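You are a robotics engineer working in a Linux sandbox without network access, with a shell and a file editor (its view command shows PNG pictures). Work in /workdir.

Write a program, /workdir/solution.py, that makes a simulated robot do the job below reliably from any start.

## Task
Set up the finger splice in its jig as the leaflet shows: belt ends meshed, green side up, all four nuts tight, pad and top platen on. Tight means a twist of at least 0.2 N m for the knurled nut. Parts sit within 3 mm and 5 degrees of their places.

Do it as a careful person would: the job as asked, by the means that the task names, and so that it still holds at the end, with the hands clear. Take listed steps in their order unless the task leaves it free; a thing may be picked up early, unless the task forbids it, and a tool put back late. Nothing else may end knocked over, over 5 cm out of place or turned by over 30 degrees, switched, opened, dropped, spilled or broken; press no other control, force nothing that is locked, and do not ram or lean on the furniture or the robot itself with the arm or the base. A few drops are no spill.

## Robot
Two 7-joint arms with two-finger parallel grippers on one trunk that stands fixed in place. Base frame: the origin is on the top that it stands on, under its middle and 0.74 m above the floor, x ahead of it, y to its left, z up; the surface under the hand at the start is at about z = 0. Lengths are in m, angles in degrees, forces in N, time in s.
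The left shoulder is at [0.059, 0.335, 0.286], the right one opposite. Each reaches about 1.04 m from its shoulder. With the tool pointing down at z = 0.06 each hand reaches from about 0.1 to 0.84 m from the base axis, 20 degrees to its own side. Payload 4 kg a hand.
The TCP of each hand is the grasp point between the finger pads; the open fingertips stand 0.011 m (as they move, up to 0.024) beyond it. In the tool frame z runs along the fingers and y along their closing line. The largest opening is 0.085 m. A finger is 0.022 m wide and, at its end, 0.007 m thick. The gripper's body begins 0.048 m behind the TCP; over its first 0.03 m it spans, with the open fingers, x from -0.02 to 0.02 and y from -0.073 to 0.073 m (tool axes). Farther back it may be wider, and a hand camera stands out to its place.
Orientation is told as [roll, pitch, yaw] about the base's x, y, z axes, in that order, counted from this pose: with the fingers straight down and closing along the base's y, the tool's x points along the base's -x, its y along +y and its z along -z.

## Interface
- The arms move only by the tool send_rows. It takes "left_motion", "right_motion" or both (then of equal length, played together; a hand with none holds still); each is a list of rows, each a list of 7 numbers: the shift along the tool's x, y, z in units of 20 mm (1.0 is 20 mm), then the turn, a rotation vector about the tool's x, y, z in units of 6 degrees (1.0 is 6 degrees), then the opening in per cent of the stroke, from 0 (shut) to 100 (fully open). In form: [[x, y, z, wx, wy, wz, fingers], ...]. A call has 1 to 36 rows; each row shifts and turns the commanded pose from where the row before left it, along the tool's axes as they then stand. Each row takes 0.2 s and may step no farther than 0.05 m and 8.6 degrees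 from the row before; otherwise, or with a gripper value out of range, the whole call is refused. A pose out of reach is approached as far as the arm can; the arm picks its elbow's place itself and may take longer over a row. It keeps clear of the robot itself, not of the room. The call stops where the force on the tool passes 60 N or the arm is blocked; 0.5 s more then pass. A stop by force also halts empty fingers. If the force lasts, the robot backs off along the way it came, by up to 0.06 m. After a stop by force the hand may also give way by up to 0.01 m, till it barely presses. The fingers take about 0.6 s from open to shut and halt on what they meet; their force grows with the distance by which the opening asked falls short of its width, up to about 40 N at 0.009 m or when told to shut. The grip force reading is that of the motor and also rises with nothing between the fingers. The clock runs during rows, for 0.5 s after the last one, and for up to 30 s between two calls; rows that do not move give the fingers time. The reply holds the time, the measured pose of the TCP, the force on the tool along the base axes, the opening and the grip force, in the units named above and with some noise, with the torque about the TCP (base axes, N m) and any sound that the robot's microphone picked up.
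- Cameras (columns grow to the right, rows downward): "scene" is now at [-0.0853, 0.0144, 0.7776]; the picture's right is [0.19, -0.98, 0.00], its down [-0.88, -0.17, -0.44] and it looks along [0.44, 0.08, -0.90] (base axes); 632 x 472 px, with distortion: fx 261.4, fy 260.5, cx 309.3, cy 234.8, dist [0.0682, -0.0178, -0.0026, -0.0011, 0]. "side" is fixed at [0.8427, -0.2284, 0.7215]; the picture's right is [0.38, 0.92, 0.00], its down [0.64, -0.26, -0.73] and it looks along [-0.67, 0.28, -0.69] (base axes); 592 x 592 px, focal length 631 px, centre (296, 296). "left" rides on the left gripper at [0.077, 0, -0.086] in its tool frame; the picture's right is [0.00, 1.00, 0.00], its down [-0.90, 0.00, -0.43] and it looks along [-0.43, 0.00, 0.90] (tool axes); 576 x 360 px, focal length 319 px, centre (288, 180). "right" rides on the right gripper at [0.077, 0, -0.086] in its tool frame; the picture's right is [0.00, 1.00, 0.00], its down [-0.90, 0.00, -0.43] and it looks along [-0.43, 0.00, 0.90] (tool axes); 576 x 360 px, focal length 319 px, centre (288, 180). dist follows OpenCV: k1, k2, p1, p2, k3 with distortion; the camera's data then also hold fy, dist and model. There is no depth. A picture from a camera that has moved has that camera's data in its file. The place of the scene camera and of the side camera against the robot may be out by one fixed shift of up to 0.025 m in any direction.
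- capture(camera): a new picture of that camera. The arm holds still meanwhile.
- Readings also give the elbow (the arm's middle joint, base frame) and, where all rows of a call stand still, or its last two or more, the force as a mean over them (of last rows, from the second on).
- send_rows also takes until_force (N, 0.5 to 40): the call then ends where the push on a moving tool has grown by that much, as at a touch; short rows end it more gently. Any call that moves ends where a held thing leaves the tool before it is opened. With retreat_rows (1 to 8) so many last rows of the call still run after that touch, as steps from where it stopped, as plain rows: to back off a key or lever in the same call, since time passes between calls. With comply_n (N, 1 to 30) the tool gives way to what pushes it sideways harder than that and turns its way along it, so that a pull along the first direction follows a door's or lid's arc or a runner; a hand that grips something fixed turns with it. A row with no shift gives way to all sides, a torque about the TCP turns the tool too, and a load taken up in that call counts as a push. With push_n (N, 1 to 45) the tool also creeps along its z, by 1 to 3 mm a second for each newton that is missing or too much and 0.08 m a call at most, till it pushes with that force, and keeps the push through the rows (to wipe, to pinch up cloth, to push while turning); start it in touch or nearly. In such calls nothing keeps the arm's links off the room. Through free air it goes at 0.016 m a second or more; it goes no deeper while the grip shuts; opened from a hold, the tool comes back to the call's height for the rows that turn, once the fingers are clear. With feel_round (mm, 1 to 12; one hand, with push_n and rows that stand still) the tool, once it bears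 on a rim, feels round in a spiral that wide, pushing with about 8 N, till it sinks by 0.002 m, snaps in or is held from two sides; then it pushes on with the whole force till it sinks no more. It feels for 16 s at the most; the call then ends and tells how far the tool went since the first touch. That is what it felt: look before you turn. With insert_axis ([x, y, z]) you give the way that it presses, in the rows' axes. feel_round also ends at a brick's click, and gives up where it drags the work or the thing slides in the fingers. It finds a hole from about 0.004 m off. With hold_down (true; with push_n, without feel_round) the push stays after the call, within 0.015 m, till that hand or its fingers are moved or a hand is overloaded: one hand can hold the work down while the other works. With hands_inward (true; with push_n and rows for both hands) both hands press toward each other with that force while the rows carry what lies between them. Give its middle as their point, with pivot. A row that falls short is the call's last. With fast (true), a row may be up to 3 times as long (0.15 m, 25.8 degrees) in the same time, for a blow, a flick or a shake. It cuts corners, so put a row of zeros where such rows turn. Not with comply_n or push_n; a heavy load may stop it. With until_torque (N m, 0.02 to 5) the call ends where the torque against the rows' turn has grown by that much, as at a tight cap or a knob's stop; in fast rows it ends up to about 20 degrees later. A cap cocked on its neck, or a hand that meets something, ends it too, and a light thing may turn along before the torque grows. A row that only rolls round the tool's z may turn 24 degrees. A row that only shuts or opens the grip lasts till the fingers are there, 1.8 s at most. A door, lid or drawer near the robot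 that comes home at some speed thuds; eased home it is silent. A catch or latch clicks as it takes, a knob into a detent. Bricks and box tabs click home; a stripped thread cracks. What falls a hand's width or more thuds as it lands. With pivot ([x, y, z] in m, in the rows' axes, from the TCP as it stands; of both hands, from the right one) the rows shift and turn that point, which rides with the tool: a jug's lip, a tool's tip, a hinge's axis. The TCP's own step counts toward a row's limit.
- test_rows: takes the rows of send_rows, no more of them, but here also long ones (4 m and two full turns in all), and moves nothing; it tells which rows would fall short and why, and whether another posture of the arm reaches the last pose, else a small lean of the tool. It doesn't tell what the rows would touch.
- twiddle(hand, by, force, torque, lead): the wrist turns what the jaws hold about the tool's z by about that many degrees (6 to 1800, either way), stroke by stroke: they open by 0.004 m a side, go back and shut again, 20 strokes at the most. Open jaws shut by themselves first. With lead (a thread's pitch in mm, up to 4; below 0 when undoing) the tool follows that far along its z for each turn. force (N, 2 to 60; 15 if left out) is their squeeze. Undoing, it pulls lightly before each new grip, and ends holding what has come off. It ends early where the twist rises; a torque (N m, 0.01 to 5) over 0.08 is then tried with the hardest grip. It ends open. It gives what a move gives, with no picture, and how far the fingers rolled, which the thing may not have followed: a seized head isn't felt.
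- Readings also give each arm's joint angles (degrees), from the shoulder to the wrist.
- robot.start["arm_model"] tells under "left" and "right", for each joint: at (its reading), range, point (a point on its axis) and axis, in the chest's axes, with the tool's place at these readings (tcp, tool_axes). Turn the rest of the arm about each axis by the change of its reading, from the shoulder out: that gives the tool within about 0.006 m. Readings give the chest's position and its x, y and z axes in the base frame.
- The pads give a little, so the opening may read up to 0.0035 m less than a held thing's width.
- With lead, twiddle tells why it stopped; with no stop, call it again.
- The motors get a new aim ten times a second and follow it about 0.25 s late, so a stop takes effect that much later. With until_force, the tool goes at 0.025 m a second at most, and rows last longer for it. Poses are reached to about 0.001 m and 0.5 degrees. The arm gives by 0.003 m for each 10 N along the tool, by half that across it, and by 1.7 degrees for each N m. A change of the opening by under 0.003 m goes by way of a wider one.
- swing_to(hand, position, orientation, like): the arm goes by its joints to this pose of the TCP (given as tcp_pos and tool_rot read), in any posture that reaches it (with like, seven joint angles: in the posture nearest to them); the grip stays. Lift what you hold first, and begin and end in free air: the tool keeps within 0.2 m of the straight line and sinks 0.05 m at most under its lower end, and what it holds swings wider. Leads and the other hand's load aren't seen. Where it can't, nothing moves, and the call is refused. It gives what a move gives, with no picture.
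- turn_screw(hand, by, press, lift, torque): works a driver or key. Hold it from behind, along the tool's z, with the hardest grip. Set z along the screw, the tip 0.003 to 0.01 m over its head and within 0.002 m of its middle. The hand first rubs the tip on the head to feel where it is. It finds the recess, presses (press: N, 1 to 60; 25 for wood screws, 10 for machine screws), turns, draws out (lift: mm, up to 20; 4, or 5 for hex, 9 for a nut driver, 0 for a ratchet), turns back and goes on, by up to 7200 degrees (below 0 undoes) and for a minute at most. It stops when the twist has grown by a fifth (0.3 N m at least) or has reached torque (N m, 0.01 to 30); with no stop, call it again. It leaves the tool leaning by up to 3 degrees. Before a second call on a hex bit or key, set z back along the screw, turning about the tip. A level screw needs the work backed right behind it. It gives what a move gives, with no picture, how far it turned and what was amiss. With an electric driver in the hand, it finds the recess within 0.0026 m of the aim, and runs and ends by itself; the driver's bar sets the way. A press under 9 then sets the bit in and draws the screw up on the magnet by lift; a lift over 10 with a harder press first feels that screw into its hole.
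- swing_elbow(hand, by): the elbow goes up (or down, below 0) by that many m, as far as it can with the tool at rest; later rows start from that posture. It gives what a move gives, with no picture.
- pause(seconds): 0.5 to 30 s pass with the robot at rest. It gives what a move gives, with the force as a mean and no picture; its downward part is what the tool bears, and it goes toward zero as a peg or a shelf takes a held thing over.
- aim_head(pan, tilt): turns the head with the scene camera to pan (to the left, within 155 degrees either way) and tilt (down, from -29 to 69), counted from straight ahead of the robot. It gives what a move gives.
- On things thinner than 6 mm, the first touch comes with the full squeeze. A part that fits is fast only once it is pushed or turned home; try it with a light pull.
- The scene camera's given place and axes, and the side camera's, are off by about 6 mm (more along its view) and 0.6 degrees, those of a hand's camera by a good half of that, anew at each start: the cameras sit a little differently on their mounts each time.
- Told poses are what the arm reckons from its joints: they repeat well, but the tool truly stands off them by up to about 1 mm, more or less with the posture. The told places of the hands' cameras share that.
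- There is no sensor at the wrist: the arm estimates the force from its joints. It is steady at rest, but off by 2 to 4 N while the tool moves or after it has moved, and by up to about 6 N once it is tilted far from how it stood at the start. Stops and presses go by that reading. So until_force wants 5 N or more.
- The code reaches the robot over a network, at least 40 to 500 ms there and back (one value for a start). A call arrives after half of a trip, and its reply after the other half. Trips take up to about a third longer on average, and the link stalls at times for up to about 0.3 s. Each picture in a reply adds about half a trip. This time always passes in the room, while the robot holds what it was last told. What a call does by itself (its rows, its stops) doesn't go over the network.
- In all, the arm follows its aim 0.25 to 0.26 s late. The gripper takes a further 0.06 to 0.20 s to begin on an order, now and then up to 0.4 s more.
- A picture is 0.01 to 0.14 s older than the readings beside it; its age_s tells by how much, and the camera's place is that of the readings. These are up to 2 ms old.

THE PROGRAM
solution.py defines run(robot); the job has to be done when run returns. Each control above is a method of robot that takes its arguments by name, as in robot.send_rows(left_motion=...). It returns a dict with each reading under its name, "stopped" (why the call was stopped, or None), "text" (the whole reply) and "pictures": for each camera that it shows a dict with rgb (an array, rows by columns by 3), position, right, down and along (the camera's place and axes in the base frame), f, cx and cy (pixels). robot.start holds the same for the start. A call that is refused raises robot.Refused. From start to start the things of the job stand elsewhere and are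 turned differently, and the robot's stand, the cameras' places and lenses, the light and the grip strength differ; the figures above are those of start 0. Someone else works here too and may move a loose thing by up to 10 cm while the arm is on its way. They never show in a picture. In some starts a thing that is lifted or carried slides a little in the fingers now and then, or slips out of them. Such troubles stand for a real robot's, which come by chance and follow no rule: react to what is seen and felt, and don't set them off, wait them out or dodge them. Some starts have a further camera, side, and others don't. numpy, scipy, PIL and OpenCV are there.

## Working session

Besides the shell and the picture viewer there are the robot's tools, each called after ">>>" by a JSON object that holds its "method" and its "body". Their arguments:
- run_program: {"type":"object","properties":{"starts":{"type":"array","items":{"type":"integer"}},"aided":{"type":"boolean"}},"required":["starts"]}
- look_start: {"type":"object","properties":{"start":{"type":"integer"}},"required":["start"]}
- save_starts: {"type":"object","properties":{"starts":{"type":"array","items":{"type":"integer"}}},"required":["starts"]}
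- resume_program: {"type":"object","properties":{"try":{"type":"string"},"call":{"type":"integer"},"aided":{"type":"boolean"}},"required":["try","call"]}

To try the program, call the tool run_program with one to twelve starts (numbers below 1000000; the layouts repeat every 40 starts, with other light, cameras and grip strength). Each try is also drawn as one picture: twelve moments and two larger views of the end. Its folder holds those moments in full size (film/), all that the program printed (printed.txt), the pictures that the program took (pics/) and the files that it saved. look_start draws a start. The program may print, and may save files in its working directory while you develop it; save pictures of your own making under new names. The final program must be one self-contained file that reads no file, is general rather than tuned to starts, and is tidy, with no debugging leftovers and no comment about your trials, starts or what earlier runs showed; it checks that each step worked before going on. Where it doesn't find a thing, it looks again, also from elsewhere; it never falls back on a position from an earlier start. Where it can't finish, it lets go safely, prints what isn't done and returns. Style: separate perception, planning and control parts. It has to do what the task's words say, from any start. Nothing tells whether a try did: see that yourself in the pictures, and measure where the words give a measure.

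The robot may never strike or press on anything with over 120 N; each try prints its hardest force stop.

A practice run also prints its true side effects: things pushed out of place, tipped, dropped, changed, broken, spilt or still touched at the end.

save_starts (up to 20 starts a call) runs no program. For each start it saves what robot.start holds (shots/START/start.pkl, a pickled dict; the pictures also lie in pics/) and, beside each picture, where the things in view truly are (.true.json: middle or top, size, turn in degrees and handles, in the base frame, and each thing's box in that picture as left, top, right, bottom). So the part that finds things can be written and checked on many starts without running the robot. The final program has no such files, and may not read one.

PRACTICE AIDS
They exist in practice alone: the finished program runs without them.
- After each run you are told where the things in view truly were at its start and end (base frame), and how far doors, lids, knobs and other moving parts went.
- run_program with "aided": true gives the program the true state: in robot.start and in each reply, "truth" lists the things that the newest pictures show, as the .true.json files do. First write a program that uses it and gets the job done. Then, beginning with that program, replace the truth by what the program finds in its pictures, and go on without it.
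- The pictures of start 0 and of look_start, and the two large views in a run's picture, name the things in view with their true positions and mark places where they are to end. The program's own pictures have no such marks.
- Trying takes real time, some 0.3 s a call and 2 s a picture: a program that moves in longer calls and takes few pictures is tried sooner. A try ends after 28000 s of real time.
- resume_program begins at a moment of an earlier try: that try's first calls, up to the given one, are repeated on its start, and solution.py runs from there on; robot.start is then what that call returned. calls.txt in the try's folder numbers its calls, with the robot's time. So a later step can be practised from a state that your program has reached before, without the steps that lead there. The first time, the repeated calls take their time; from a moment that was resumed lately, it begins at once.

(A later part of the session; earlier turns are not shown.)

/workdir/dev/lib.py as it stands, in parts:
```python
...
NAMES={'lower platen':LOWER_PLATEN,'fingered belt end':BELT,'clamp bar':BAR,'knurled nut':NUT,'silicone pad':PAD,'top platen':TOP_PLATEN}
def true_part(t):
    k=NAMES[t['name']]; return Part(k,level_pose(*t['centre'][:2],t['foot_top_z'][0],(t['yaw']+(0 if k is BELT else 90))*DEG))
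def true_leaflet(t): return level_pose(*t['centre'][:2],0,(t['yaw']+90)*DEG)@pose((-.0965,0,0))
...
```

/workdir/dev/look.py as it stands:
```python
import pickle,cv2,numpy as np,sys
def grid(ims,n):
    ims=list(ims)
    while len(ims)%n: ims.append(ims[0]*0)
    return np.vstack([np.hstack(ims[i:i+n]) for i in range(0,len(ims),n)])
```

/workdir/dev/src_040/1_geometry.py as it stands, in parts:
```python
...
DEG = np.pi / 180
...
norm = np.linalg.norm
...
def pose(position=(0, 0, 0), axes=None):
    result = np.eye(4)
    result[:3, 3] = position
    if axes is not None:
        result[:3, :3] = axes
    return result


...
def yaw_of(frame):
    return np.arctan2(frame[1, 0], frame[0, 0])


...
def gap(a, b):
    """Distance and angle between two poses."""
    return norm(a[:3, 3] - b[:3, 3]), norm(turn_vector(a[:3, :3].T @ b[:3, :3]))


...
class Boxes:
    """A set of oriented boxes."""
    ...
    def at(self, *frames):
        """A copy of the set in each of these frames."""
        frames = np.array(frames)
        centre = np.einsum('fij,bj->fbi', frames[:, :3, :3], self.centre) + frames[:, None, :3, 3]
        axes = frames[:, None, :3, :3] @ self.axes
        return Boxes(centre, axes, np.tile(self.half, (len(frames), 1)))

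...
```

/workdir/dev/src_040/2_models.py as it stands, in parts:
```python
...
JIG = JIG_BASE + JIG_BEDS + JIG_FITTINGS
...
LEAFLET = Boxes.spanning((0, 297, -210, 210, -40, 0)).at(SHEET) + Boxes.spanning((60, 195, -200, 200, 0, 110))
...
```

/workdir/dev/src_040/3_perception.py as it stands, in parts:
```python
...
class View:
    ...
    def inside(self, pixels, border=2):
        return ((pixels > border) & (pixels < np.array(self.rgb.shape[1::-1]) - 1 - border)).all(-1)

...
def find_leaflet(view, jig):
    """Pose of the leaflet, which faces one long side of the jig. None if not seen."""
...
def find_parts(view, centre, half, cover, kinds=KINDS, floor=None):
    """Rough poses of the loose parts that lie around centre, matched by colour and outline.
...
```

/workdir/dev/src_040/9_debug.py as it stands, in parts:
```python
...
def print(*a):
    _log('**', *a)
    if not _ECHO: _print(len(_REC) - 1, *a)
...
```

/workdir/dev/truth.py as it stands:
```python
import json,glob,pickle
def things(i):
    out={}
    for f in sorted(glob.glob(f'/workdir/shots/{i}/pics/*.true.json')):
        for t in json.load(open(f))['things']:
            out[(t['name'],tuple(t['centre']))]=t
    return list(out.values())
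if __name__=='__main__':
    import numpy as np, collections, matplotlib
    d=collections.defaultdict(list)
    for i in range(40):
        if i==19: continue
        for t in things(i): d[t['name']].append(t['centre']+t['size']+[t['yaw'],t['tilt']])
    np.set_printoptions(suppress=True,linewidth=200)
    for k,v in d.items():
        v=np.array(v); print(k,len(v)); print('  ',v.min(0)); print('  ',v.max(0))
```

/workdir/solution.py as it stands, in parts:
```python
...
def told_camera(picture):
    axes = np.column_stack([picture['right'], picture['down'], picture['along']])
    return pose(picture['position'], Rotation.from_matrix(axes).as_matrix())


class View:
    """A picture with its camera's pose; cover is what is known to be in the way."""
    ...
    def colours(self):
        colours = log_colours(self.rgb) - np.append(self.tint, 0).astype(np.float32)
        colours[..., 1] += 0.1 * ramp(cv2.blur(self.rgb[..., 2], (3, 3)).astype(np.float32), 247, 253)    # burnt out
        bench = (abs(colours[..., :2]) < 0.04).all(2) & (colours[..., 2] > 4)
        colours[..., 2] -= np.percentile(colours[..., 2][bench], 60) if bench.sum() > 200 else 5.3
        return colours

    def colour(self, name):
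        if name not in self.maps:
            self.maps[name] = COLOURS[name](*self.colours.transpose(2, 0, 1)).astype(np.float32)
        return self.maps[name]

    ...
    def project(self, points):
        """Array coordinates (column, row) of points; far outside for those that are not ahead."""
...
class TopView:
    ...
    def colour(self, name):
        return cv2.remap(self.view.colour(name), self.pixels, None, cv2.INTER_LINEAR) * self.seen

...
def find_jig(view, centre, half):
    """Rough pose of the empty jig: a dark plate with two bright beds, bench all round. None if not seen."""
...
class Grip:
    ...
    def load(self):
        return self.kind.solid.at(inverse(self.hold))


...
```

View /tmp/a.png

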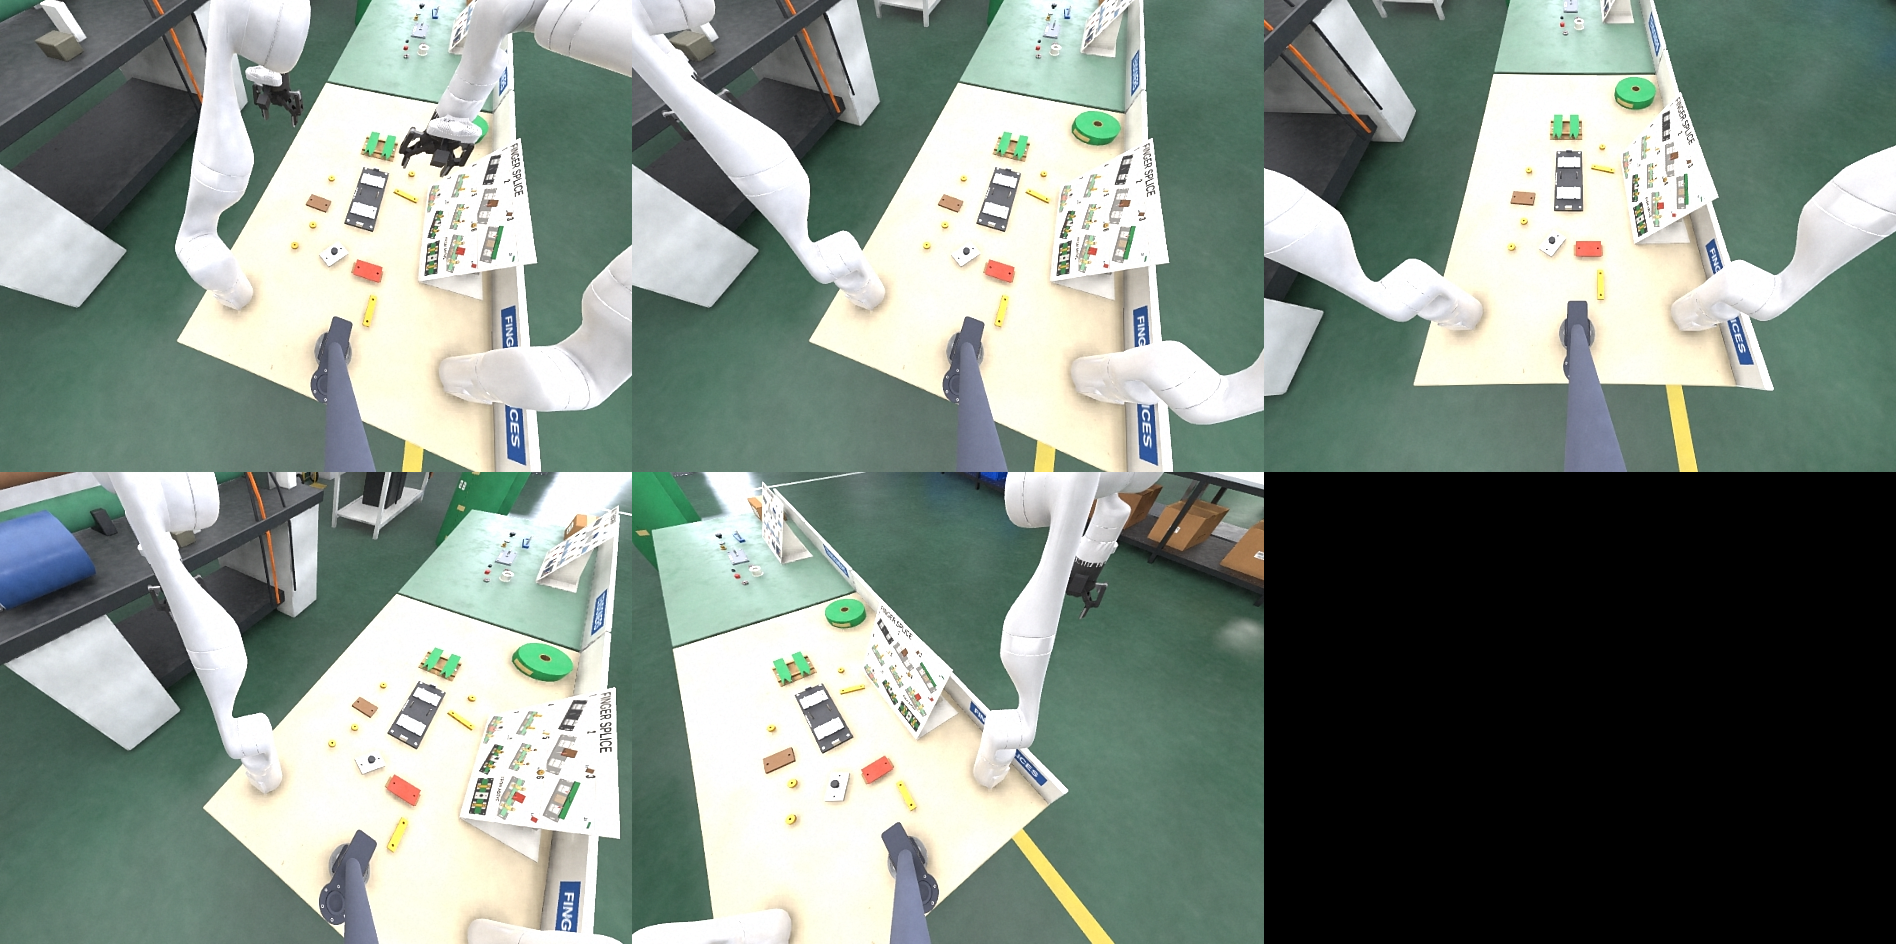

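```bash
cd /workdir/dev; cat lib.py | head -40; cat t_scene.py; python3 - <<'P'
import sys,json,cv2,numpy as np
sys.path.insert(0,'/workdir')
import solution as S
from PIL import Image
def pic(f):
    j=json.load(open(f[:-4]+'.json')); j['rgb']=np.array(Image.open(f).convert('RGB')); return j
rows=[]
for n in ('010','012','014','016'):
    p=pic(f'/workdir/runs/042_start2033/pics/{n}_scene.png'); v=S.View(p,S.told_camera(p))
    print(n,v.tint,S.find_jig(v,(0.45,0),0.55))
    for name,pt in dict(bench=(.58,.13,0),bench2=(.58,-.06,0),bench3=(.2,.15,0),bench4=(.05,.1,0),plate=(.58,.03,.01),bed=(.502,.03,.02),platen=(.487,.204,.01),top=(.294,.06,.01),bar=(.148,-.076,.01)).items():
        u,w=np.rint(v.project(np.array(pt))).astype(int); print('  ',name,p['rgb'][w-1:w+2,u-1:u+2].mean((0,1)).round(),v.colours[w,u].round(2))
    if n in('010','012'): rows.append(np.hstack([np.uint8(255*np.dstack([v.colour('dark'),v.colour('bench'),v.colour('metal')])),np.uint8(255*np.dstack([v.colour('brown'),v.colour('yellow'),v.colour('paper')]))]))
cv2.imwrite('/tmp/a.png',np.vstack(rows))
P
```

```text
import sys,glob,pickle,json,time
sys.path.insert(0,'/workdir/dev')
for _f in sorted(glob.glob('/workdir/dev/src/[1-6]*.py')): exec(compile(open(_f).read(),_f,'exec'))
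from truth import things
from look import grid
np.set_printoptions(precision=2,suppress=True,linewidth=200)
NAMES={'lower platen':LOWER_PLATEN,'fingered belt end':BELT,'clamp bar':BAR,'knurled nut':NUT,'silicone pad':PAD,'top platen':TOP_PLATEN}
def true_part(t):
    k=NAMES[t['name']]; return Part(k,level_pose(*t['centre'][:2],t['foot_top_z'][0],(t['yaw']+(0 if k is BELT else 90))*DEG))
def true_leaflet(t): return level_pose(*t['centre'][:2],0,(t['yaw']+90)*DEG)@pose((-.0965,0,0))
IDS=[i for i in range(40) if i!=19]
def draw(im,view,edges,T,k=1.5,col=(0,0,255),cover=None):
    for rows in edges(apply(inverse(T),view.eye)).values():
        X=apply(T,rows[:,:3]); X=X[view.shows(X,cover)]
        for q in view.project(X): cv2.circle(im,tuple(int(v*16) for v in (q+.5)*k-.5),12,col,-1,cv2.LINE_AA,4)
def big(view,k=1.5): return cv2.resize(view.rgb[:,:,::-1],None,fx=k,fy=k,interpolation=cv2.INTER_CUBIC)
def pic(run,name):
    p=json.load(open(f'/workdir/runs/{run}/pics/{name}.json')); p['rgb']=cv2.imread(f'/workdir/runs/{run}/pics/{name}.png')[:,:,::-1].copy(); return p
from lib import *
J={}
for i in IDS:
    s=pickle.load(open(f'/workdir/shots/{i}/start.pkl','rb')); v=View(s['pictures']['scene']); t0=time.time()
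    jig=find_jig(v,(.45,0),.55); t1=time.time()
    if jig is None: print(i,'no jig'); continue
    lf=find_leaflet(v,jig); t2=time.time(); T=things(i)
    tl=true_leaflet([t for t in T if t['name']=='leaflet'][0])
    F=find_parts(v,jig[:2,3],.65,JIG.at(jig)+(LEAFLET.at(lf) if lf is not None else Boxes())); t3=time.time()
    TP=[true_part(t) for t in T if t['name'] in NAMES]; err=[];miss=[];used=set();ye=[]
    for p in TP:
        c=[f for f in F if f.kind is p.kind and norm(f.pose[:2,3]-p.pose[:2,3])<.03]
        if c: used.add(id(c[0])); err.append(c[0].pose[:2,3]-p.pose[:2,3]); ye.append(gap(nearest_like(p.kind,c[0].pose,p.pose),p.pose)[1]/DEG)
        else: miss.append((p.kind.name,p.pose[:2,3]))
    m=np.mean(err,0); jig=shifted(jig,-np.append(m,0)); J[i]=jig
    print(i,'jig',(jig[:2,3]*1000).round(),round(yaw_of(jig)/DEG),'leaf',None if lf is None else (round(gap(lf,tl)[0]*1000),round(gap(lf,tl)[1]/DEG)),'shift',(m*1000).round(),'max',round(abs(err-m).max()*1000),round(max(ye)),'MISS',miss,'FALSE',[(f.kind.name,f.pose[:2,3]) for f in F if id(f) not in used],np.diff([t0,t1,t2,t3]) if i==0 else '')
pickle.dump(J,open('/workdir/dev/jigs.pkl','wb'))
010 [ 0.0686245  -0.14348364] None
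   bench [254. 254. 253.] [-0.07  0.24  0.1 ]
   bench2 [254. 254. 235.] [-0.07  0.07  0.1 ]
   bench3 [255. 255. 245.] [-0.07  0.1   0.1 ]
   bench4 [255. 254. 246.] [-0.07  0.11  0.09]
   plate [122. 122. 129.] [-0.07  0.2  -0.63]
   bed [254. 253. 255.] [-0.06  0.25  0.09]
   platen [205. 157. 122.] [ 0.2  -0.11 -0.38]
   top [242. 242. 242.] [-0.07  0.15  0.07]
   bar [248. 237. 162.] [-0.02 -0.23  0.02]
012 [ 0.06739378 -0.14239812] None
   bench [255. 255. 254.] [-0.07  0.24  0.09]
   bench2 [255. 255. 238.] [-0.07  0.07  0.1 ]
   bench3 [253. 254. 246.] [-0.07  0.11  0.09]
   bench4 [255. 255. 246.] [-0.07  0.11  0.09]
   plate [121. 122. 129.] [-0.08  0.19 -0.63]
   bed [255. 255. 255.] [-0.07  0.24  0.09]
   platen [207. 158. 121.] [ 0.2  -0.12 -0.38]
   top [239. 239. 240.] [-0.07  0.14  0.06]
   bar [248. 234. 172.] [-0.01 -0.15  0.03]
014 [ 0.06765604 -0.14330244] None
   bench [255. 254. 254.] [-0.07  0.24  0.09]
   bench2 [255. 254. 241.] [-0.06  0.09  0.09]
   bench3 [254. 254. 247.] [-0.07  0.12  0.09]
   bench4 [255. 255. 250.] [-0.07  0.17  0.09]
   plate [120. 121. 129.] [-0.07  0.21 -0.65]
   bed [254. 254. 254.] [-0.07  0.24  0.09]
   platen [208. 161. 125.] [ 0.18 -0.11 -0.37]
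   top [187. 187. 189.] [-0.07  0.15 -0.16]
   bar [253. 239. 189.] [-0.01 -0.08  0.03]
016 [ 0.06703806 -0.14226818] None
   bench [254. 254. 254.] [-0.07  0.24  0.09]
   bench2 [255. 255. 245.] [-0.07  0.1   0.09]
   bench3 [255. 255. 251.] [-0.07  0.19  0.09]
   bench4 [255. 255. 248.] [-0.07  0.13  0.09]
   plate [122. 122. 128.] [-0.07  0.19 -0.63]
   bed [254. 254. 254.] [-0.07  0.24  0.09]
   platen [208. 160. 122.] [ 0.19 -0.12 -0.37]
   top [254. 254. 255.] [-0.07  0.24  0.09]
   bar [252. 245. 154.] [-0.04 -0.33  0.05]
```

View /tmp/a.png

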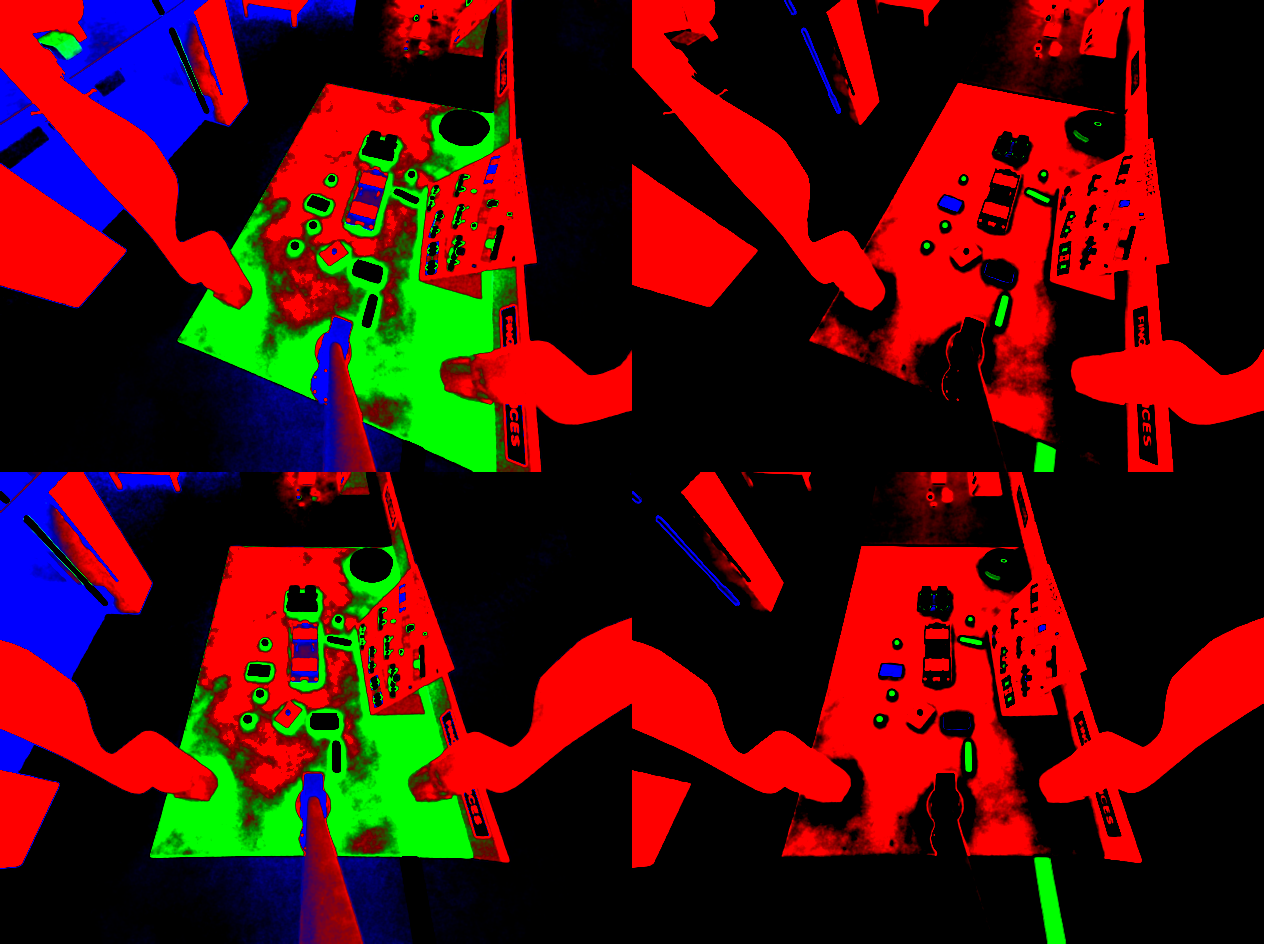

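>>> {"method": "save_starts", "body": {"starts": [3000,3001,3002,3003,3004,3005,3006,3007,3008,3009,3010,3011,3012,3013,3014,3015,3016,3017,3018,2033]}}

```text
shots/3000: start.pkl, pics/000_scene.true.json, pics/000_right.true.json, pics/000_left.true.json, pics/000_side.true.json
shots/3001: start.pkl, pics/000_scene.true.json, pics/000_right.true.json, pics/000_left.true.json, pics/000_side.true.json
shots/3002: start.pkl, pics/000_scene.true.json, pics/000_right.true.json, pics/000_left.true.json, pics/000_side.true.json
shots/3003: start.pkl, pics/000_scene.true.json, pics/000_right.true.json, pics/000_left.true.json, pics/000_side.true.json
shots/3004: start.pkl, pics/000_scene.true.json, pics/000_right.true.json, pics/000_left.true.json, pics/000_side.true.json
shots/3005: start.pkl, pics/000_scene.true.json, pics/000_right.true.json, pics/000_left.true.json, pics/000_side.true.json
shots/3006: start.pkl, pics/000_scene.true.json, pics/000_right.true.json, pics/000_left.true.json, pics/000_side.true.json
shots/3007: start.pkl, pics/000_scene.true.json, pics/000_right.true.json, pics/000_left.true.json, pics/000_side.true.json
shots/3008: start.pkl, pics/000_scene.true.json, pics/000_right.true.json, pics/000_left.true.json, pics/000_side.true.json
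shots/3009: start.pkl, pics/000_scene.true.json, pics/000_right.true.json, pics/000_left.true.json, pics/000_side.true.json
shots/3010: start.pkl, pics/000_scene.true.json, pics/000_right.true.json, pics/000_left.true.json, pics/000_side.true.json
shots/3011: start.pkl, pics/000_scene.true.json, pics/000_right.true.json, pics/000_left.true.json, pics/000_side.true.json
shots/3012: start.pkl, pics/000_scene.true.json, pics/000_right.true.json, pics/000_left.true.json, pics/000_side.true.json
shots/3013: start.pkl, pics/000_scene.true.json, pics/000_right.true.json, pics/000_left.true.json, pics/000_side.true.json
shots/3014: start.pkl, pics/000_scene.true.json, pics/000_right.true.json, pics/000_left.true.json, pics/000_side.true.json
shots/3015: start.pkl, pics/000_scene.true.json, pics/000_right.true.json, pics/000_left.true.json, pics/000_side.true.json
shots/3016: start.pkl, pics/000_scene.true.json, pics/000_right.true.json, pics/000_left.true.json, pics/000_side.true.json
shots/3017: start.pkl, pics/000_scene.true.json, pics/000_right.true.json, pics/000_left.true.json, pics/000_side.true.json
shots/3018: start.pkl, pics/000_scene.true.json, pics/000_right.true.json, pics/000_left.true.json, pics/000_side.true.json
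shots/2033: start.pkl, pics/000_scene.true.json, pics/000_right.true.json, pics/000_left.true.json, pics/000_side.true.json
```

```bash
ls /workdir/shots | wc -l; ls /workdir/shots | tr '\n' ' '; cd /workdir/dev; cat truth.py; cat t_tint.py 2>/dev/null | head; grep -n -E "colour\(|sample\(|\.colours|bare_bench|\.tint" src/[3-6]*.py | cut -c1-170
```

```text
139
0 1 10 1000 1001 1002 1003 1004 1005 1006 1007 1008 1009 1010 1011 1012 1013 1014 1015 1016 1017 1018 1020 1021 1022 1023 1024 1025 1026 1027 1028 1029 1030 1031 1032 1033 1034 1035 1036 1037 1038 1039 1040 1041 1042 1043 1044 1045 1046 1047 1048 1049 1050 1051 1052 1053 1054 1055 1056 1057 1058 1060 1061 1062 1063 1064 1065 1066 1067 1068 1069 1070 1071 1072 1073 1074 1075 1076 1077 1078 1079 1080 1081 11 12 13 14 15 16 17 18 2 20 2033 21 22 23 24 25 26 27 28 29 3 30 3000 3001 3002 3003 3004 3005 3006 3007 3008 3009 3010 3011 3012 3013 3014 3015 3016 3017 3018 31 32 33 34 35 36 37 38 39 4 5 6 7 8 9 import json,glob,pickle
def things(i):
    out={}
    for f in sorted(glob.glob(f'/workdir/shots/{i}/pics/*.true.json')):
        for t in json.load(open(f))['things']:
            out[(t['name'],tuple(t['centre']))]=t
    return list(out.values())
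if __name__=='__main__':
    import numpy as np, collections, matplotlib
    d=collections.defaultdict(list)
    for i in range(40):
        if i==19: continue
        for t in things(i): d[t['name']].append(t['centre']+t['size']+[t['yaw'],t['tilt']])
    np.set_printoptions(suppress=True,linewidth=200)
    for k,v in d.items():
        v=np.array(v); print(k,len(v)); print('  ',v.min(0)); print('  ',v.max(0))
src/3_perception.py:49:        self.tint = bench_tint(self.rgb) if tint is None else tint
src/3_perception.py:56:        colours = log_colours(self.rgb) - np.append(self.tint, 0).astype(np.float32)
src/3_perception.py:62:    def colour(self, name):
src/3_perception.py:64:            self.maps[name] = COLOURS[name](*self.colours.transpose(2, 0, 1)).astype(np.float32)
src/3_perception.py:101:    def sample(self, name, points):
src/3_perception.py:104:        return self.colour(name)[pixels[..., 1] * inside, pixels[..., 0] * inside] * inside
src/3_perception.py:127:    def colour(self, name):
src/3_perception.py:128:        return cv2.remap(self.view.colour(name), self.pixels, None, cv2.INTER_LINEAR) * self.seen
src/3_perception.py:169:        layers = [top.colour(name) for name in ('dark', 'metal', 'bench')]
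src/3_perception.py:194:        inner, outer = (view.sample('paper', border(m) @ frames[:, :3, :3].transpose(0, 2, 1)
src/3_perception.py:210:    return view.sample('dark', knob).mean() > 0.5
src/3_perception.py:221:    bench = np.minimum(top.colour('bench') + top.colour('wood'), 1)
src/3_perception.py:222:    layers = {colour: top.colour(colour) for colour in {kind.colour for kind in kinds}}
src/3_perception.py:259:    mask = (top.colour(kind.colour) > 0.5).astype(np.uint8)
src/3_perception.py:271:    layer = top.colour(kind.colour)
src/3_perception.py:291:def bare_bench(view, points, cover):
src/3_perception.py:293:    return view.shows(points, cover) & (view.sample('bench', points) > 0.5)
src/3_perception.py:392:    own = profile(view.colour(colour))
src/3_perception.py:661:        return np.mean(view.shows(tips, part.solid.grown(1 * MM)) & (view.sample('bench', tips) < 0.3))
src/4_planning.py:450:                          and bare_bench(view, apply(frame, floor), taken).all()]
src/5_control.py:30:        self.tint = None
src/5_control.py:57:        return View(picture, self.tool @ self.mount, self.tint, fingers(self.width).grown(2 * MM).at(self.tool))
src/6_job.py:135:                arm.tint = view.tint if arm.tint is None else arm.tint
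```

```bash
cd /workdir/dev; sed -n 330,731p src/3_perception.py
```

```text
    """A nut's outline, and the rim of its bore where that faces the eye."""
    outward = np.column_stack([circle(1, 24), np.zeros(24)])
    around = np.cross(UP, outward)
    groups = []
    for (radius, low, high), other in itertools.permutations((NUT_HUB, NUT_HEAD)):
        facing = outward @ eye > radius
        rows = [np.hstack([radius * outward + z * UP, outward + end * UP, around])[facing != (end * (eye[2] - z) > 0)]
                for z, end in ((low, -1), (high, 1))]
        if norm(eye[:2]) > 0.7 * abs(eye[2]):
            angles = np.arctan2(eye[1], eye[0]) + np.arccos(radius / norm(eye[:2])) * np.array(SIGNS)
            rows += [(radius * np.cos(a), radius * np.sin(a), z, np.cos(a), np.sin(a), 0, *UP)
                     for a in angles for z in np.arange(low + 2 * MM, high - 1 * MM, 2 * MM)]
        rows = np.vstack(rows)
        other = Boxes.post(0, 0, other[0], other[2] - other[1]).at(pose(other[1] * UP))
        groups.append(rows[~other.hide(eye, 2 * rows[:, :3] - eye)])
    for z, end, bore in ((0, -1, 7.2 * MM), (NUT.height, 1, NUT.bore)):
        if end * (eye[2] - z) > 0.4 * norm(eye[:2]):
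            groups.append(np.hstack([bore / 2 * outward + z * UP, -outward, around]))
    return np.vstack(groups)


def part_edges(kind):
    """The edges of a part that an eye (in its frame) sees well, by the colour on their inner side."""
    def edges(eye):
        if kind not in NUTS:
            return {kind.colour: flat_edges(kind, eye)}
        rest = nut_at_rest(kind)
        rows = nut_edges(apply(inverse(rest), eye)).reshape(-1, 3, 3) @ rest[:3, :3].T
        rows[:, 0] += rest[:3, 3]
        return {kind.colour: rows.reshape(-1, 9)}
    return edges


def jig_edges(eye):
    """The far top edges of the jig's base, and the top edges of its beds."""
    base = edge_points(rectangle(300.2, 109.9), lambda middle, outward:
                       9.25 * MM if (eye[:2] - middle) @ outward < 0 else None, 4 * MM)
    beds = np.vstack([edge_points(rectangle(51.8, 89.9) + (78.1 * MM * s, 0), lambda *_: 20 * MM, 2.5 * MM)
                      for s in SIGNS])
    base = base[~(JIG_BEDS + JIG_FITTINGS).grown(1.5 * MM).hide(eye, base[:, :3])]
    beds = beds[~JIG_FITTINGS.grown(1 * MM).hide(eye, beds[:, :3])]
    return {'dark': base, 'metal': beds}


def measure_edges(view, frame, rows, colour, reach):
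    """Looks along each edge point's normal in the picture. Gives the pixel found, the normal, the contrast."""
    points, outward = apply(frame, rows[:, :3]), rows[:, 3:6] @ frame[:3, :3].T
    pixels = view.project(points)
    along = view.project(points + 1e-4 * rows[:, 6:] @ frame[:3, :3].T) - pixels
    along /= norm(along, axis=1)[:, None] + 1e-12
    normal = along[:, ::-1] * (1, -1)
    normal *= np.sign(((view.project(points + 1e-4 * outward) - pixels) * normal).sum(1))[:, None]
    offsets = np.arange(-reach - 3, reach + 3.01, 0.5)
    places = (pixels[:, None] + offsets[:, None] * normal[:, None]
              + np.array([-1, 0, 1])[:, None, None, None] * along[:, None])

    def profile(image):
        return map_coordinates(image, (places[..., 1], places[..., 0]), float, 1, 'nearest').mean(0)

    layers = [view.greenness] if colour == 'green' else view.rgb.transpose(2, 0, 1)
    channels = np.dstack([profile(layer) for layer in layers])
    slope = 2 * norm(gaussian_filter1d(channels, 1.5, 1, 1), axis=2)
    own = profile(view.colour(colour))
    inner, outer = np.roll(own, 5, 1), np.roll(own, -5, 1)
    strength = slope * (0.1 + inner) * (1.4 - outer) * np.exp(-0.5 * (offsets / (1.5 * reach)) ** 2)
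    peak = (slope >= np.roll(slope, 1, 1)) & (slope > np.roll(slope, -1, 1)) & (abs(offsets) <= reach)
    index, k = np.arange(len(rows)), (strength * peak).argmax(1).clip(1, len(offsets) - 2)
    before, at, after = (slope[index, k + d] for d in (-1, 0, 1))
    offset = offsets[k] + 0.25 * (before - after) / np.minimum(before - 2 * at + after, -1e-6)
    contrast = at * peak[index, k] * (inner[index, k] > 0.2)
    return pixels + offset[:, None] * normal, normal, contrast


@dataclass
class Fit:
    pose: np.ndarray
    share: float                    # of the edge points in view that lie on an edge of the picture
    count: int

    @property
    def good(self):
        return self.share > 0.6 and self.count >= 15

    @property
    def score(self):
        """The number of edge points that were found, less that of those that were not."""
        return self.count * (2 - 1 / self.share) if self.good else 0.0


NO_FIT = Fit(pose(), 0.0, 0)


def fit_edges(view, edges, expected, spread, cover=None, start=None, reach=8):
    """Moves a model until its edges lie on those of the picture.

    spread holds how far it may be from the expected pose: along and about the axes of that pose.
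    """
    spread = np.array(spread)
    values = np.zeros(6)
    if start is not None:
        offset = inverse(expected) @ start
        values = np.append(offset[:3, 3], turn_vector(offset[:3, :3]))
    for radius in (reach, 0.6 * reach, 3, 2):
        frame = expected @ small_pose(values)
        groups = {colour: rows[view.shows(apply(frame, rows[:, :3]), cover)]
                  for colour, rows in edges(apply(inverse(frame), view.eye)).items()}
        points = np.vstack(list(groups.values()))[:, :3]
        if len(points) < 10:
            return Fit(frame, 0.0, 0)
        found, normal, contrast = (np.concatenate(column) for column in zip(
            *[measure_edges(view, frame, rows, colour, radius) for colour, rows in groups.items() if len(rows)]))

        def misses(values):
            return ((view.project(apply(expected @ small_pose(values), points)) - found) * normal).sum(1)

        for scale in np.linspace(0.5 * radius, 0.2 * radius, 4):
            miss = misses(values)
            slopes = np.column_stack([(misses(values + 1e-5 * axis) - miss) / 1e-5 for axis in np.eye(6)])
            weights = ramp(contrast, 4, 12) / (1 + (miss / scale) ** 2) ** 2 / 0.7 ** 2
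            matrix = slopes.T * weights @ slopes + np.diag(spread ** -2.0)
            values -= np.linalg.solve(matrix, slopes.T * weights @ miss + values / spread ** 2)
    on_edge = (abs(misses(values)) < 1.2) & (contrast > 5)
    return Fit(expected @ small_pose(values), on_edge.mean(), int(on_edge.sum()))


def spread_of(x, y, z, roll, pitch, yaw):
    """A spread given in mm and degrees."""
    return np.array([x * MM, y * MM, z * MM, roll * DEG, pitch * DEG, yaw * DEG])


def best_fit(view, kind, expected, spread, starts, cover=None, reach=8):
    """The best of the fits from several starts (offsets from the expected pose); a clear one ends it."""
    best = None
    if not kind.symmetry:
        spread = spread * (1, 1, 1, 1, 1, 1e-3)
    for start in starts:
        fit = fit_edges(view, part_edges(kind), expected, spread, cover, expected @ start, reach)
        if best is None or fit.share * fit.count > best.share * best.count:
            best = fit
        if best.good and best.share > 0.9:
            break
    return best


def fit_jig(view, expected, cover=None, reach=8):
    return fit_edges(view, jig_edges, expected, spread_of(4, 4, 3, 0.4, 0.4, 1.5), cover, reach=reach)


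def fit_level(view, part, cover, ground, floors):
    """The kind and the fit of a part as if it rested on one of these level floors."""
    def fits(kinds, yaws):
        for kind, floor in itertools.product(kinds, floors):
            x, y, _ = view.at_height(part.middle, floor + kind.middle[2])
            fit = best_fit(view, kind, level_pose(x, y, floor, yaw_of(part.pose)),
                           spread_of(10, 10, 0.1, 0.1, 0.1, 200 if kind.tip else 10),
                           [level_pose(0, 0, 0, yaw * DEG) for yaw in yaws], cover)
            yield kind, NO_FIT if ground.contain(apply(fit.pose, kind.rim)) else fit

    def merit(option):
        kind, fit = option
        return fit.good * (fit.share - 0.05 * (kind.tip > 0))

    surroundings = part.middle + np.column_stack([circle(17 * MM, 8), np.zeros(8)])
    any_way_up = part.kind in NUTS and part.blur and view.shows(surroundings).all()
    best = max(fits((NUT, NUT_ON_HEAD) if any_way_up else (part.kind,), [0]), key=merit)
    if any_way_up and merit(best) < 0.8:
        best = max([best, *fits((NUT_LEANING, NUT_ON_SIDE), range(-165, 180, 30))], key=merit)
    return best


def fit_leaning(view, kind, starts, cover, ground, sure):
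    """The best fit of a part that may lean in any way, from these poses.

    Unless they are sure ones, the picture has to show a good deal of the part, and more than its thin edge.
    """
    def telling(fit):
        eye = apply(inverse(fit.pose), view.eye) - kind.middle
        breadth = kind.width * abs(eye[2]) / norm(eye[1:]) + kind.height - kind.waist
        return fit.share > 0.75 and fit.count > 0.35 * len(kind.rim) and breadth > 8 * MM

    best = NO_FIT
    for start in starts:
        fit = best_fit(view, kind, start, spread_of(10, 10, 15, 20, 20, 10), [pose()], cover, 10)
        if fit.score > best.score and (sure or telling(fit)) and not ground.contain(apply(fit.pose, kind.rim)):
            best = fit
    return best


def fit_lying(view, part, cover, ground, floors=(), tumbled=False):
    """A part at rest with its exact pose, or None: level on some floor if that fits, else as it leans.

    It cannot reach into the ground. Only a part that may have tumbled is tried in every tilt.
    """
    kind, fit = fit_level(view, part, cover, ground, {0.0, part.kind.stand, part.pose[2, 3], *floors})
    if part.askew or fit.share < 0.85 and (floors or kind not in NUTS):
        starts = [part.pose]
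        if not part.askew:
            starts += [(fit.pose if fit.count else part.pose) @ small_pose(spread_of(0, 0, 5, *angles, 0))
                       for angles in ((0, 0), (18, 0), (-18, 0), (0, 12), (0, -12))]
        if tumbled and part.blur and kind not in NUTS:
            starts += [shifted(frame, (view.eye - part.middle) * nearer)
                       for frame in tumbled_poses(view, part, cover) for nearer in (-0.06, 0, 0.06, 0.12)]
        leaning = fit_leaning(view, kind, starts, cover, ground, not part.blur)
        if leaning.score > fit.score * (1 if part.askew else 1.3):
            fit = leaning
    return Part(kind, fit.pose) if fit.good else None


def fit_held(view, kind, expected):
    """Exact pose of a part between the jaws, where it can slide along them and swivel about their line."""
    if kind in NUTS:
        spread, doubt = spread_of(4, 1.5, 0.3, 0.3, 1, 1), 0.14
    else:
        spread, doubt = spread_of(4, 1.5, 1, 0.4, 2, 1), 0.2
    fit = best_fit(view, kind, expected, spread, [pose()])
    if fit.good and fit.share > 1 - doubt:
        return fit
    slides = [small_pose(spread_of(x, 0, z, 0, pitch, 0))
              for x, z, pitch in itertools.product((0, 6, -6), (0, -4), (0, 10, -10))]
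    slid = best_fit(view, kind, expected, spread_of(10, 1.5, 6, 1, 20, 1), slides, reach=12)
    return slid if slid.share > fit.share + doubt / 2 else fit


def lies_true(view, seat, jig, cover):
    """Whether a view shows a part lying flat and straight in its seat."""
    place, play = jig @ seat.pose, 0.7 if seat.kind.holes else 2
    fit = best_fit(view, seat.kind, place, spread_of(play, play, 3, 1, 3, 2), [pose()],
                   cover + JIG_POSTS.at(jig).grown(1.5 * MM), 5)
    offset = inverse(place) @ fit.pose
    rise = (seat.kind.outline @ offset[2, :2]).max() + offset[2, 3]
    return fit.good and (abs(offset[:2, 3]) < (2.7 * MM, 1.6 * MM)).all() and rise < 3 * MM


def knurl_angle(view, nut):
    """How a nut is turned, up to whole teeth, from the notches in the rim of its top."""
    angles = np.arange(0, 360, 1.5) * DEG

    def ring(radius):
        points = np.column_stack([radius * np.cos(angles), radius * np.sin(angles), 0 * angles + NUT.height])
        pixels = view.project(nut[:3, 3] + points)[None].astype(np.float32)
        return cv2.remap(view.rgb, pixels, None, cv2.INTER_LINEAR)[0].astype(float)

    face = np.mean([ring(radius * MM) for radius in (10, 10.5, 11)], 0)
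    notches = sum(np.tanh(norm(ring(radius * MM) - face, axis=1) / 80) for radius in np.linspace(11.7, 13.1, 8))
    teeth = 2 * np.pi / KNURL_TOOTH
    return np.angle(notches @ np.exp(1j * teeth * angles)) / teeth


def calibrate(told_mount, sightings):
    """A hand camera's true pose in the tool frame, and the jig's pose.

    Each sighting holds the tool's pose and the jig's pose in the camera's frame.
    """
    marks = np.column_stack([rectangle(160, 90), np.full(4, 20 * MM)])
    tool, seen = sightings[0]
    first = tool @ told_mount @ seen

    def unpack(values):
        return (told_mount @ small_pose(values[:6]),
                level_pose(*first[:2, 3] + values[6:8], 0, yaw_of(first) + values[8]))

    def misses(values):
        mount, jig = unpack(values)
        errors = [apply(tool @ mount @ seen, marks) - apply(jig, marks) for tool, seen in sightings]
        return np.append(np.ravel(errors) / (0.5 * MM), values[:6] / spread_of(4, 4, 4, 0.4, 0.4, 0.4))

    return unpack(least_squares(misses, np.zeros(9), x_scale=1e-3).x)


class World:
    """What is known of the things on the bench."""

    def __init__(self):
        self.jig = None
        self.leaflet = None
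        self.seats = jig_seats()
        self.parts = []
        self.close_view = None      # the latest view that gave exact poses
        self.mislaid = None         # the kind of part that may have fallen on the jig

    def next_seat(self):
        return next((seat for seat in self.seats if not seat.done), None)

    def mate(self, seat):
        """The seat of the other nut on the same bar."""
        return next(other for other in self.seats if other.kind is NUT and other is not seat
                    and np.isclose(other.pose[0, 3], seat.pose[0, 3]))

    def seated(self, colour=None):
        return sum((seat.kind.solid.at(self.jig @ seat.pose) for seat in self.seats
                    if seat.filled and colour in (None, seat.kind.colour)), Boxes())

    @property
    def built(self):
        """The jig with the parts that sit in it."""
        return Boxes() if self.jig is None else JIG.at(self.jig) + self.seated()

    @property
    def leaflet_solid(self):
        return Boxes() if self.leaflet is None else LEAFLET.at(self.leaflet)

    @property
    def fixtures(self):
        return self.built + self.leaflet_solid

    def over_jig(self, frame, margin=0.0):
        return (abs((inverse(self.jig) @ frame)[:2, 3]) < JIG_BASE.half[0, :2] + margin).all()

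    def loose(self, kind):
        return [part for part in self.parts if part.kind.name == kind.name]

    def missing(self, kind):
        """Whether fewer parts of a kind are known than are still needed."""
        return len(self.loose(kind)) < sum(seat.kind is kind and not seat.filled for seat in self.seats)

    def next_parts(self, kind):
        """The parts of a kind to choose from: one that is in the way on the jig comes first."""
        parts = self.loose(kind)
        built = self.built.grown(2 * MM)
        return [part for part in parts if self.over_jig(part.pose) or part.solid.touch(built)] or parts

    def loose_solid(self, but=None, exact=False):
        return sum((part.solid for part in self.parts if part is not but and not (exact and part.blur)), Boxes())

    def clutter(self, part, tool, opening):
        """The share of the ground under the open fingertips that is seen not to be bare bench."""
        if part.blur or part.pose[2, 3] > 3 * MM:
            return 0.0
        tips = apply(tool, [(x * MM, side * (opening / 2 + y * MM), finger_reach(opening))
                            for x in (-11, 0, 11) for y in (1, 5, 9) for side in SIGNS]) * (1, 1, 0)
        view = self.close_view
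        return np.mean(view.shows(tips, part.solid.grown(1 * MM)) & (view.sample('bench', tips) < 0.3))

    def exact(self, view, part, others):
        """A part with its exact pose, if a view from close by shows it; else None."""
        kind = part.kind
        tumbled = self.mislaid is not None and self.mislaid.name == kind.name
        ground = (BENCH + (JIG_BASE + JIG_BEDS).at(self.jig)).grown(-3 * MM)
        if not self.over_jig(part.pose, 20 * MM):
            return fit_lying(view, part, others + self.fixtures, ground, (), tumbled)
        cover = others + JIG_POSTS.at(self.jig) + self.seated(kind.colour).grown(0.5 * MM).in_front(view.eye)
        return fit_lying(view, part, cover, ground, JIG_LEVELS, tumbled)

    def strays(self, view, found):
        """The mislaid parts that a view from close by shows on the jig, or tumbled, besides those found."""
        kind, centre = self.mislaid, self.jig[:3, 3]
        if kind is None or view.pixel_size(view.aim) > 1.1 * MM:
            return []
        known = sum((part.solid for part in found if not part.blur or part.kind.name != kind.name), Boxes())
        cover = known.grown(2 * MM) + self.seated(kind.colour).grown(1 * MM) + self.leaflet_solid
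        if kind.colour == 'metal':
            cover += (JIG_BEDS + JIG_FITTINGS).at(self.jig).grown(1 * MM)
        if kind is NUT:
            rough = [part for part in find_parts(view, centre, 0.22, cover, [kind], 18 * MM)
                     if self.over_jig(part.pose, 20 * MM)]
        else:
            rough = find_patches(view, kind, cover)
        exact = next(filter(None, (self.exact(view, part, known) for part in rough)), None)
        return [exact] if exact else [replace(part, blur=6 * MM) for part in rough if self.over_jig(part.pose, 20 * MM)]

    def note(self, view, centre, half):
        """Takes in the loose parts that a view shows around centre."""
        def same(a, b):
            reach = max(15 * MM, 0.7 * a.kind.width) + a.blur + b.blur
            return a.kind.name == b.kind.name and norm((a.middle - b.middle)[:2]) < reach

        def in_sight(part):
            place = part.pose[:3, 3] + UP * part.kind.height
            corners = place + np.column_stack([circle(15 * MM + part.blur, 6), np.zeros(6)])
            return (abs(place[:2] - centre[:2]).max() < half - 30 * MM and view.shows(corners, self.fixtures).all()
                    and 4 * view.pixel_size(place) < max(1.2 * part.blur, 3.5 * MM))

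        kinds = [kind for kind in KINDS if any(seat.kind is kind and not seat.filled for seat in self.seats)]
        rough = find_parts(view, centre, half, self.fixtures, kinds)
        found = []
        for part in rough:
            if part.blur < 3.5 * MM:
                exact = self.exact(view, part, sum((other.solid for other in rough if other is not part), Boxes()))
                part = exact or replace(part, blur=6 * MM)
            found.append(part)
        strays = self.strays(view, found)
        found = strays + [part for part in found if not any(same(part, stray) for stray in strays)]
        if not all(part.blur for part in found):
            self.close_view = view
        kept = [old for old in self.parts if not in_sight(old)
                and not any(same(old, new) and new.blur <= old.blur for new in found)]
        self.parts = kept + [new for new in found if not any(same(old, new) for old in kept)]

    def check(self, view, part):
        """Takes in a close look at a part. Gives the exactly known parts of its kind around there."""
        def near():
            return [other for other in self.loose(part.kind)
                    if not other.blur and norm((other.middle - part.middle)[:2]) < 30 * MM + part.blur]

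        self.parts.remove(part)
        self.note(view, part.pose[:3, 3], 0.17)
        if not near() and not part.blur:
            self.parts += filter(None, [self.exact(view, part, self.loose_solid(exact=True))])
            self.close_view = view
        return near()
```

```bash
cd /workdir/dev; cat > t_expo.py <<'P'
from lib import *
import os
rows=[]
for i in sorted(map(int,os.listdir('/workdir/shots'))):
    s=pickle.load(open(f'/workdir/shots/{i}/start.pkl','rb')); out=[]
    T=things(i); pts=np.array([t['centre'] for t in T if t['name'] in NAMES])*(1,1,0)
    pts=np.vstack([pts+(.06*np.cos(a),.06*np.sin(a),0) for a in np.arange(0,6.28,.5)])
    for c in('scene','left','right'):
        p=s['pictures'][c]; v=View(p,told_camera(p)); q=np.rint(v.project(pts)).astype(int); q=q[v.inside(q)]
        out.append(np.percentile(v.rgb[q[:,1],q[:,0]],65,axis=0) if len(q)>8 else np.zeros(3))
    rows.append((i,out))
for k,c in enumerate(('scene','left','right')):
    r=sorted(rows,key=lambda r:-r[1][k][2])
    print(c,[(i,o[k].astype(int).tolist()) for i,o in r[:9]],'median',r[len(r)//2][1][k])
print([r for r in rows if r[0]==2033])
P
python3 - < t_expo.py
```

```text
scene [(2033, [255, 255, 240]), (21, [255, 254, 227]), (39, [240, 244, 226]), (1050, [255, 246, 213]), (1035, [255, 241, 211]), (8, [253, 239, 210]), (29, [222, 223, 205]), (1028, [231, 220, 202]), (3004, [251, 236, 202])] median [212. 198. 170.]
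left [(1037, [255, 254, 232]), (1017, [255, 255, 230]), (1078, [254, 252, 228]), (10, [255, 255, 218]), (8, [255, 242, 211]), (11, [231, 234, 210]), (1003, [255, 246, 208]), (1035, [248, 231, 208]), (1069, [255, 244, 208])] median [219.4  195.55 167.85]
right [(21, [253, 251, 225]), (10, [255, 254, 216]), (39, [252, 236, 212]), (33, [254, 241, 208]), (29, [242, 230, 199]), (1037, [250, 227, 199]), (1079, [230, 227, 199]), (3018, [231, 220, 198]), (3007, [219, 218, 196])] median [216.75 196.   168.  ]
[(2033, [array([255. , 255. , 240.3]), array([196. , 181. , 156.5]), array([242.  , 220.25, 189.  ])])]
```

```bash
cd /workdir/dev; cat > t_bright.py <<'P'
from lib import *
import os
from multiprocessing import Pool
cv2.setNumThreads(1)
def level(p,T):
    pts=np.array([t['centre'] for t in T if t['name'] in NAMES])*(1,1,0)
    pts=np.vstack([pts+(.06*np.cos(a),.06*np.sin(a),0) for a in np.arange(0,6.28,.5)])
    v=View(p,told_camera(p)); q=np.rint(v.project(pts)).astype(int); q=q[v.inside(q)]
    return np.percentile(v.rgb[q[:,1],q[:,0]],65,axis=0)
def one(a):
    i,target=a
    s=pickle.load(open(f'/workdir/shots/{i}/start.pkl','rb')); p=dict(s['pictures']['scene']); T=things(i)
    if target: p['rgb']=np.clip(np.asarray(p['rgb'])*(target/level(p,T)[2]),0,255).astype(np.uint8)
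    v=View(p,told_camera(p)); jig=find_jig(v,(.45,0),.55)
    if jig is None: return i,None,None,[],[]
    lf=find_leaflet(v,jig); tl=[true_leaflet(t) for t in T if t['name']=='leaflet']
    le=None if lf is None else (round(gap(lf,tl[0])[0]*1000),round(gap(lf,tl[0])[1]/DEG)) if tl else (0,0)
    F=find_parts(v,jig[:2,3],.6,JIG.at(jig)+(LEAFLET.at(lf) if lf is not None else Boxes()))
    TP=[true_part(t) for t in T if t['name'] in NAMES]; used=set(); miss=[]
    for q in TP:
        c=[f for f in F if f.kind is q.kind and norm(f.pose[:2,3]-q.pose[:2,3])<.03]
        if c: used.add(id(c[0]))
        else: miss.append(q.kind.name)
    return i,(jig[:2,3]*1000).round().tolist()+[round(yaw_of(jig)/DEG)],le,miss,[f.kind.name for f in F if id(f) not in used]
ids=sorted(map(int,os.listdir('/workdir/shots')))
name=sys.argv[1]; out={}
for target in map(int,sys.argv[2:]):
    use=ids if not target else [i for i in ids if 1000<=i<1030]+[2033]
    with Pool(2) as pool: R=pool.map(one,[(i,target) for i in use])
    out[target]=R
    print('TARGET',target,len(R),'no jig',[r[0] for r in R if r[1] is None],'no leaflet',[r[0] for r in R if r[1] and r[2] is None],'bad leaflet',[(r[0],r[2]) for r in R if r[2] and (r[2][0]>25 or r[2][1]>5)])
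    print('   miss',dict(collections.Counter(m for r in R for m in r[3])),'false',dict(collections.Counter(m for r in R for m in r[4])))
pickle.dump(out,open(f'/tmp/bright_{name}.pkl','wb'))
P
time python3 - old 0 230 245 265 < t_bright.py
```

```text
TARGET 0 139 no jig [] no leaflet [] bad leaflet [(11, (29, 1)), (28, (29, 3)), (36, (26, 1)), (37, (30, 0)), (39, (29, 1)), (1008, (40, 1)), (1009, (28, 1)), (1013, (28, 2)), (1015, (29, 1)), (1016, (33, 0)), (1017, (27, 0)), (1033, (27, 1)), (1040, (30, 1)), (1049, (40, 6)), (1053, (34, 2)), (1058, (28, 1)), (1068, (38, 2)), (1073, (64, 4)), (1080, (31, 0)), (2033, (109, 4)), (3001, (31, 0)), (3006, (27, 1)), (3008, (30, 2)), (3009, (31, 1))]
   miss {'clamp bar': 28, 'top platen': 19, 'lower platen': 2, 'nut': 37, 'belt end': 18, 'pad': 6} false {'nut': 26, 'lower platen': 2, 'top platen': 8, 'belt end': 14, 'clamp bar': 6, 'pad': 6}
TARGET 230 30 no jig [1002, 1013] no leaflet [] bad leaflet [(1008, (46, 0)), (1009, (28, 1)), (1015, (27, 0)), (1016, (30, 0)), (1017, (27, 0))]
   miss {'belt end': 4, 'top platen': 5, 'lower platen': 1, 'clamp bar': 3, 'pad': 1, 'nut': 9} false {'belt end': 3, 'lower platen': 1, 'clamp bar': 1, 'nut': 7, 'pad': 1, 'top platen': 2}
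TARGET 245 30 no jig [1002, 1006, 1013, 1014, 1021, 1023, 1027, 1029, 2033] no leaflet [] bad leaflet [(1008, (51, 2)), (1009, (29, 1)), (1015, (32, 0)), (1016, (28, 1)), (1017, (26, 1))]
   miss {'belt end': 3, 'top platen': 8, 'lower platen': 1, 'clamp bar': 4, 'pad': 1, 'nut': 8} false {'belt end': 3, 'lower platen': 1, 'clamp bar': 2, 'nut': 9, 'pad': 1}
TARGET 265 30 no jig [1000, 1002, 1003, 1005, 1006, 1008, 1011, 1013, 1014, 1015, 1016, 1017, 1018, 1020, 1021, 1023, 1026, 1027, 1029, 2033] no leaflet [] bad leaflet [(1004, (541, 175)), (1007, (41, 8)), (1009, (32, 3)), (1012, (582, 179)), (1022, (600, 178)), (1028, (481, 179))]
   miss {'top platen': 9, 'nut': 1, 'clamp bar': 1} false {'nut': 10}
real	9m9.321s
user	16m57.521s
sys	0m16.490s
```

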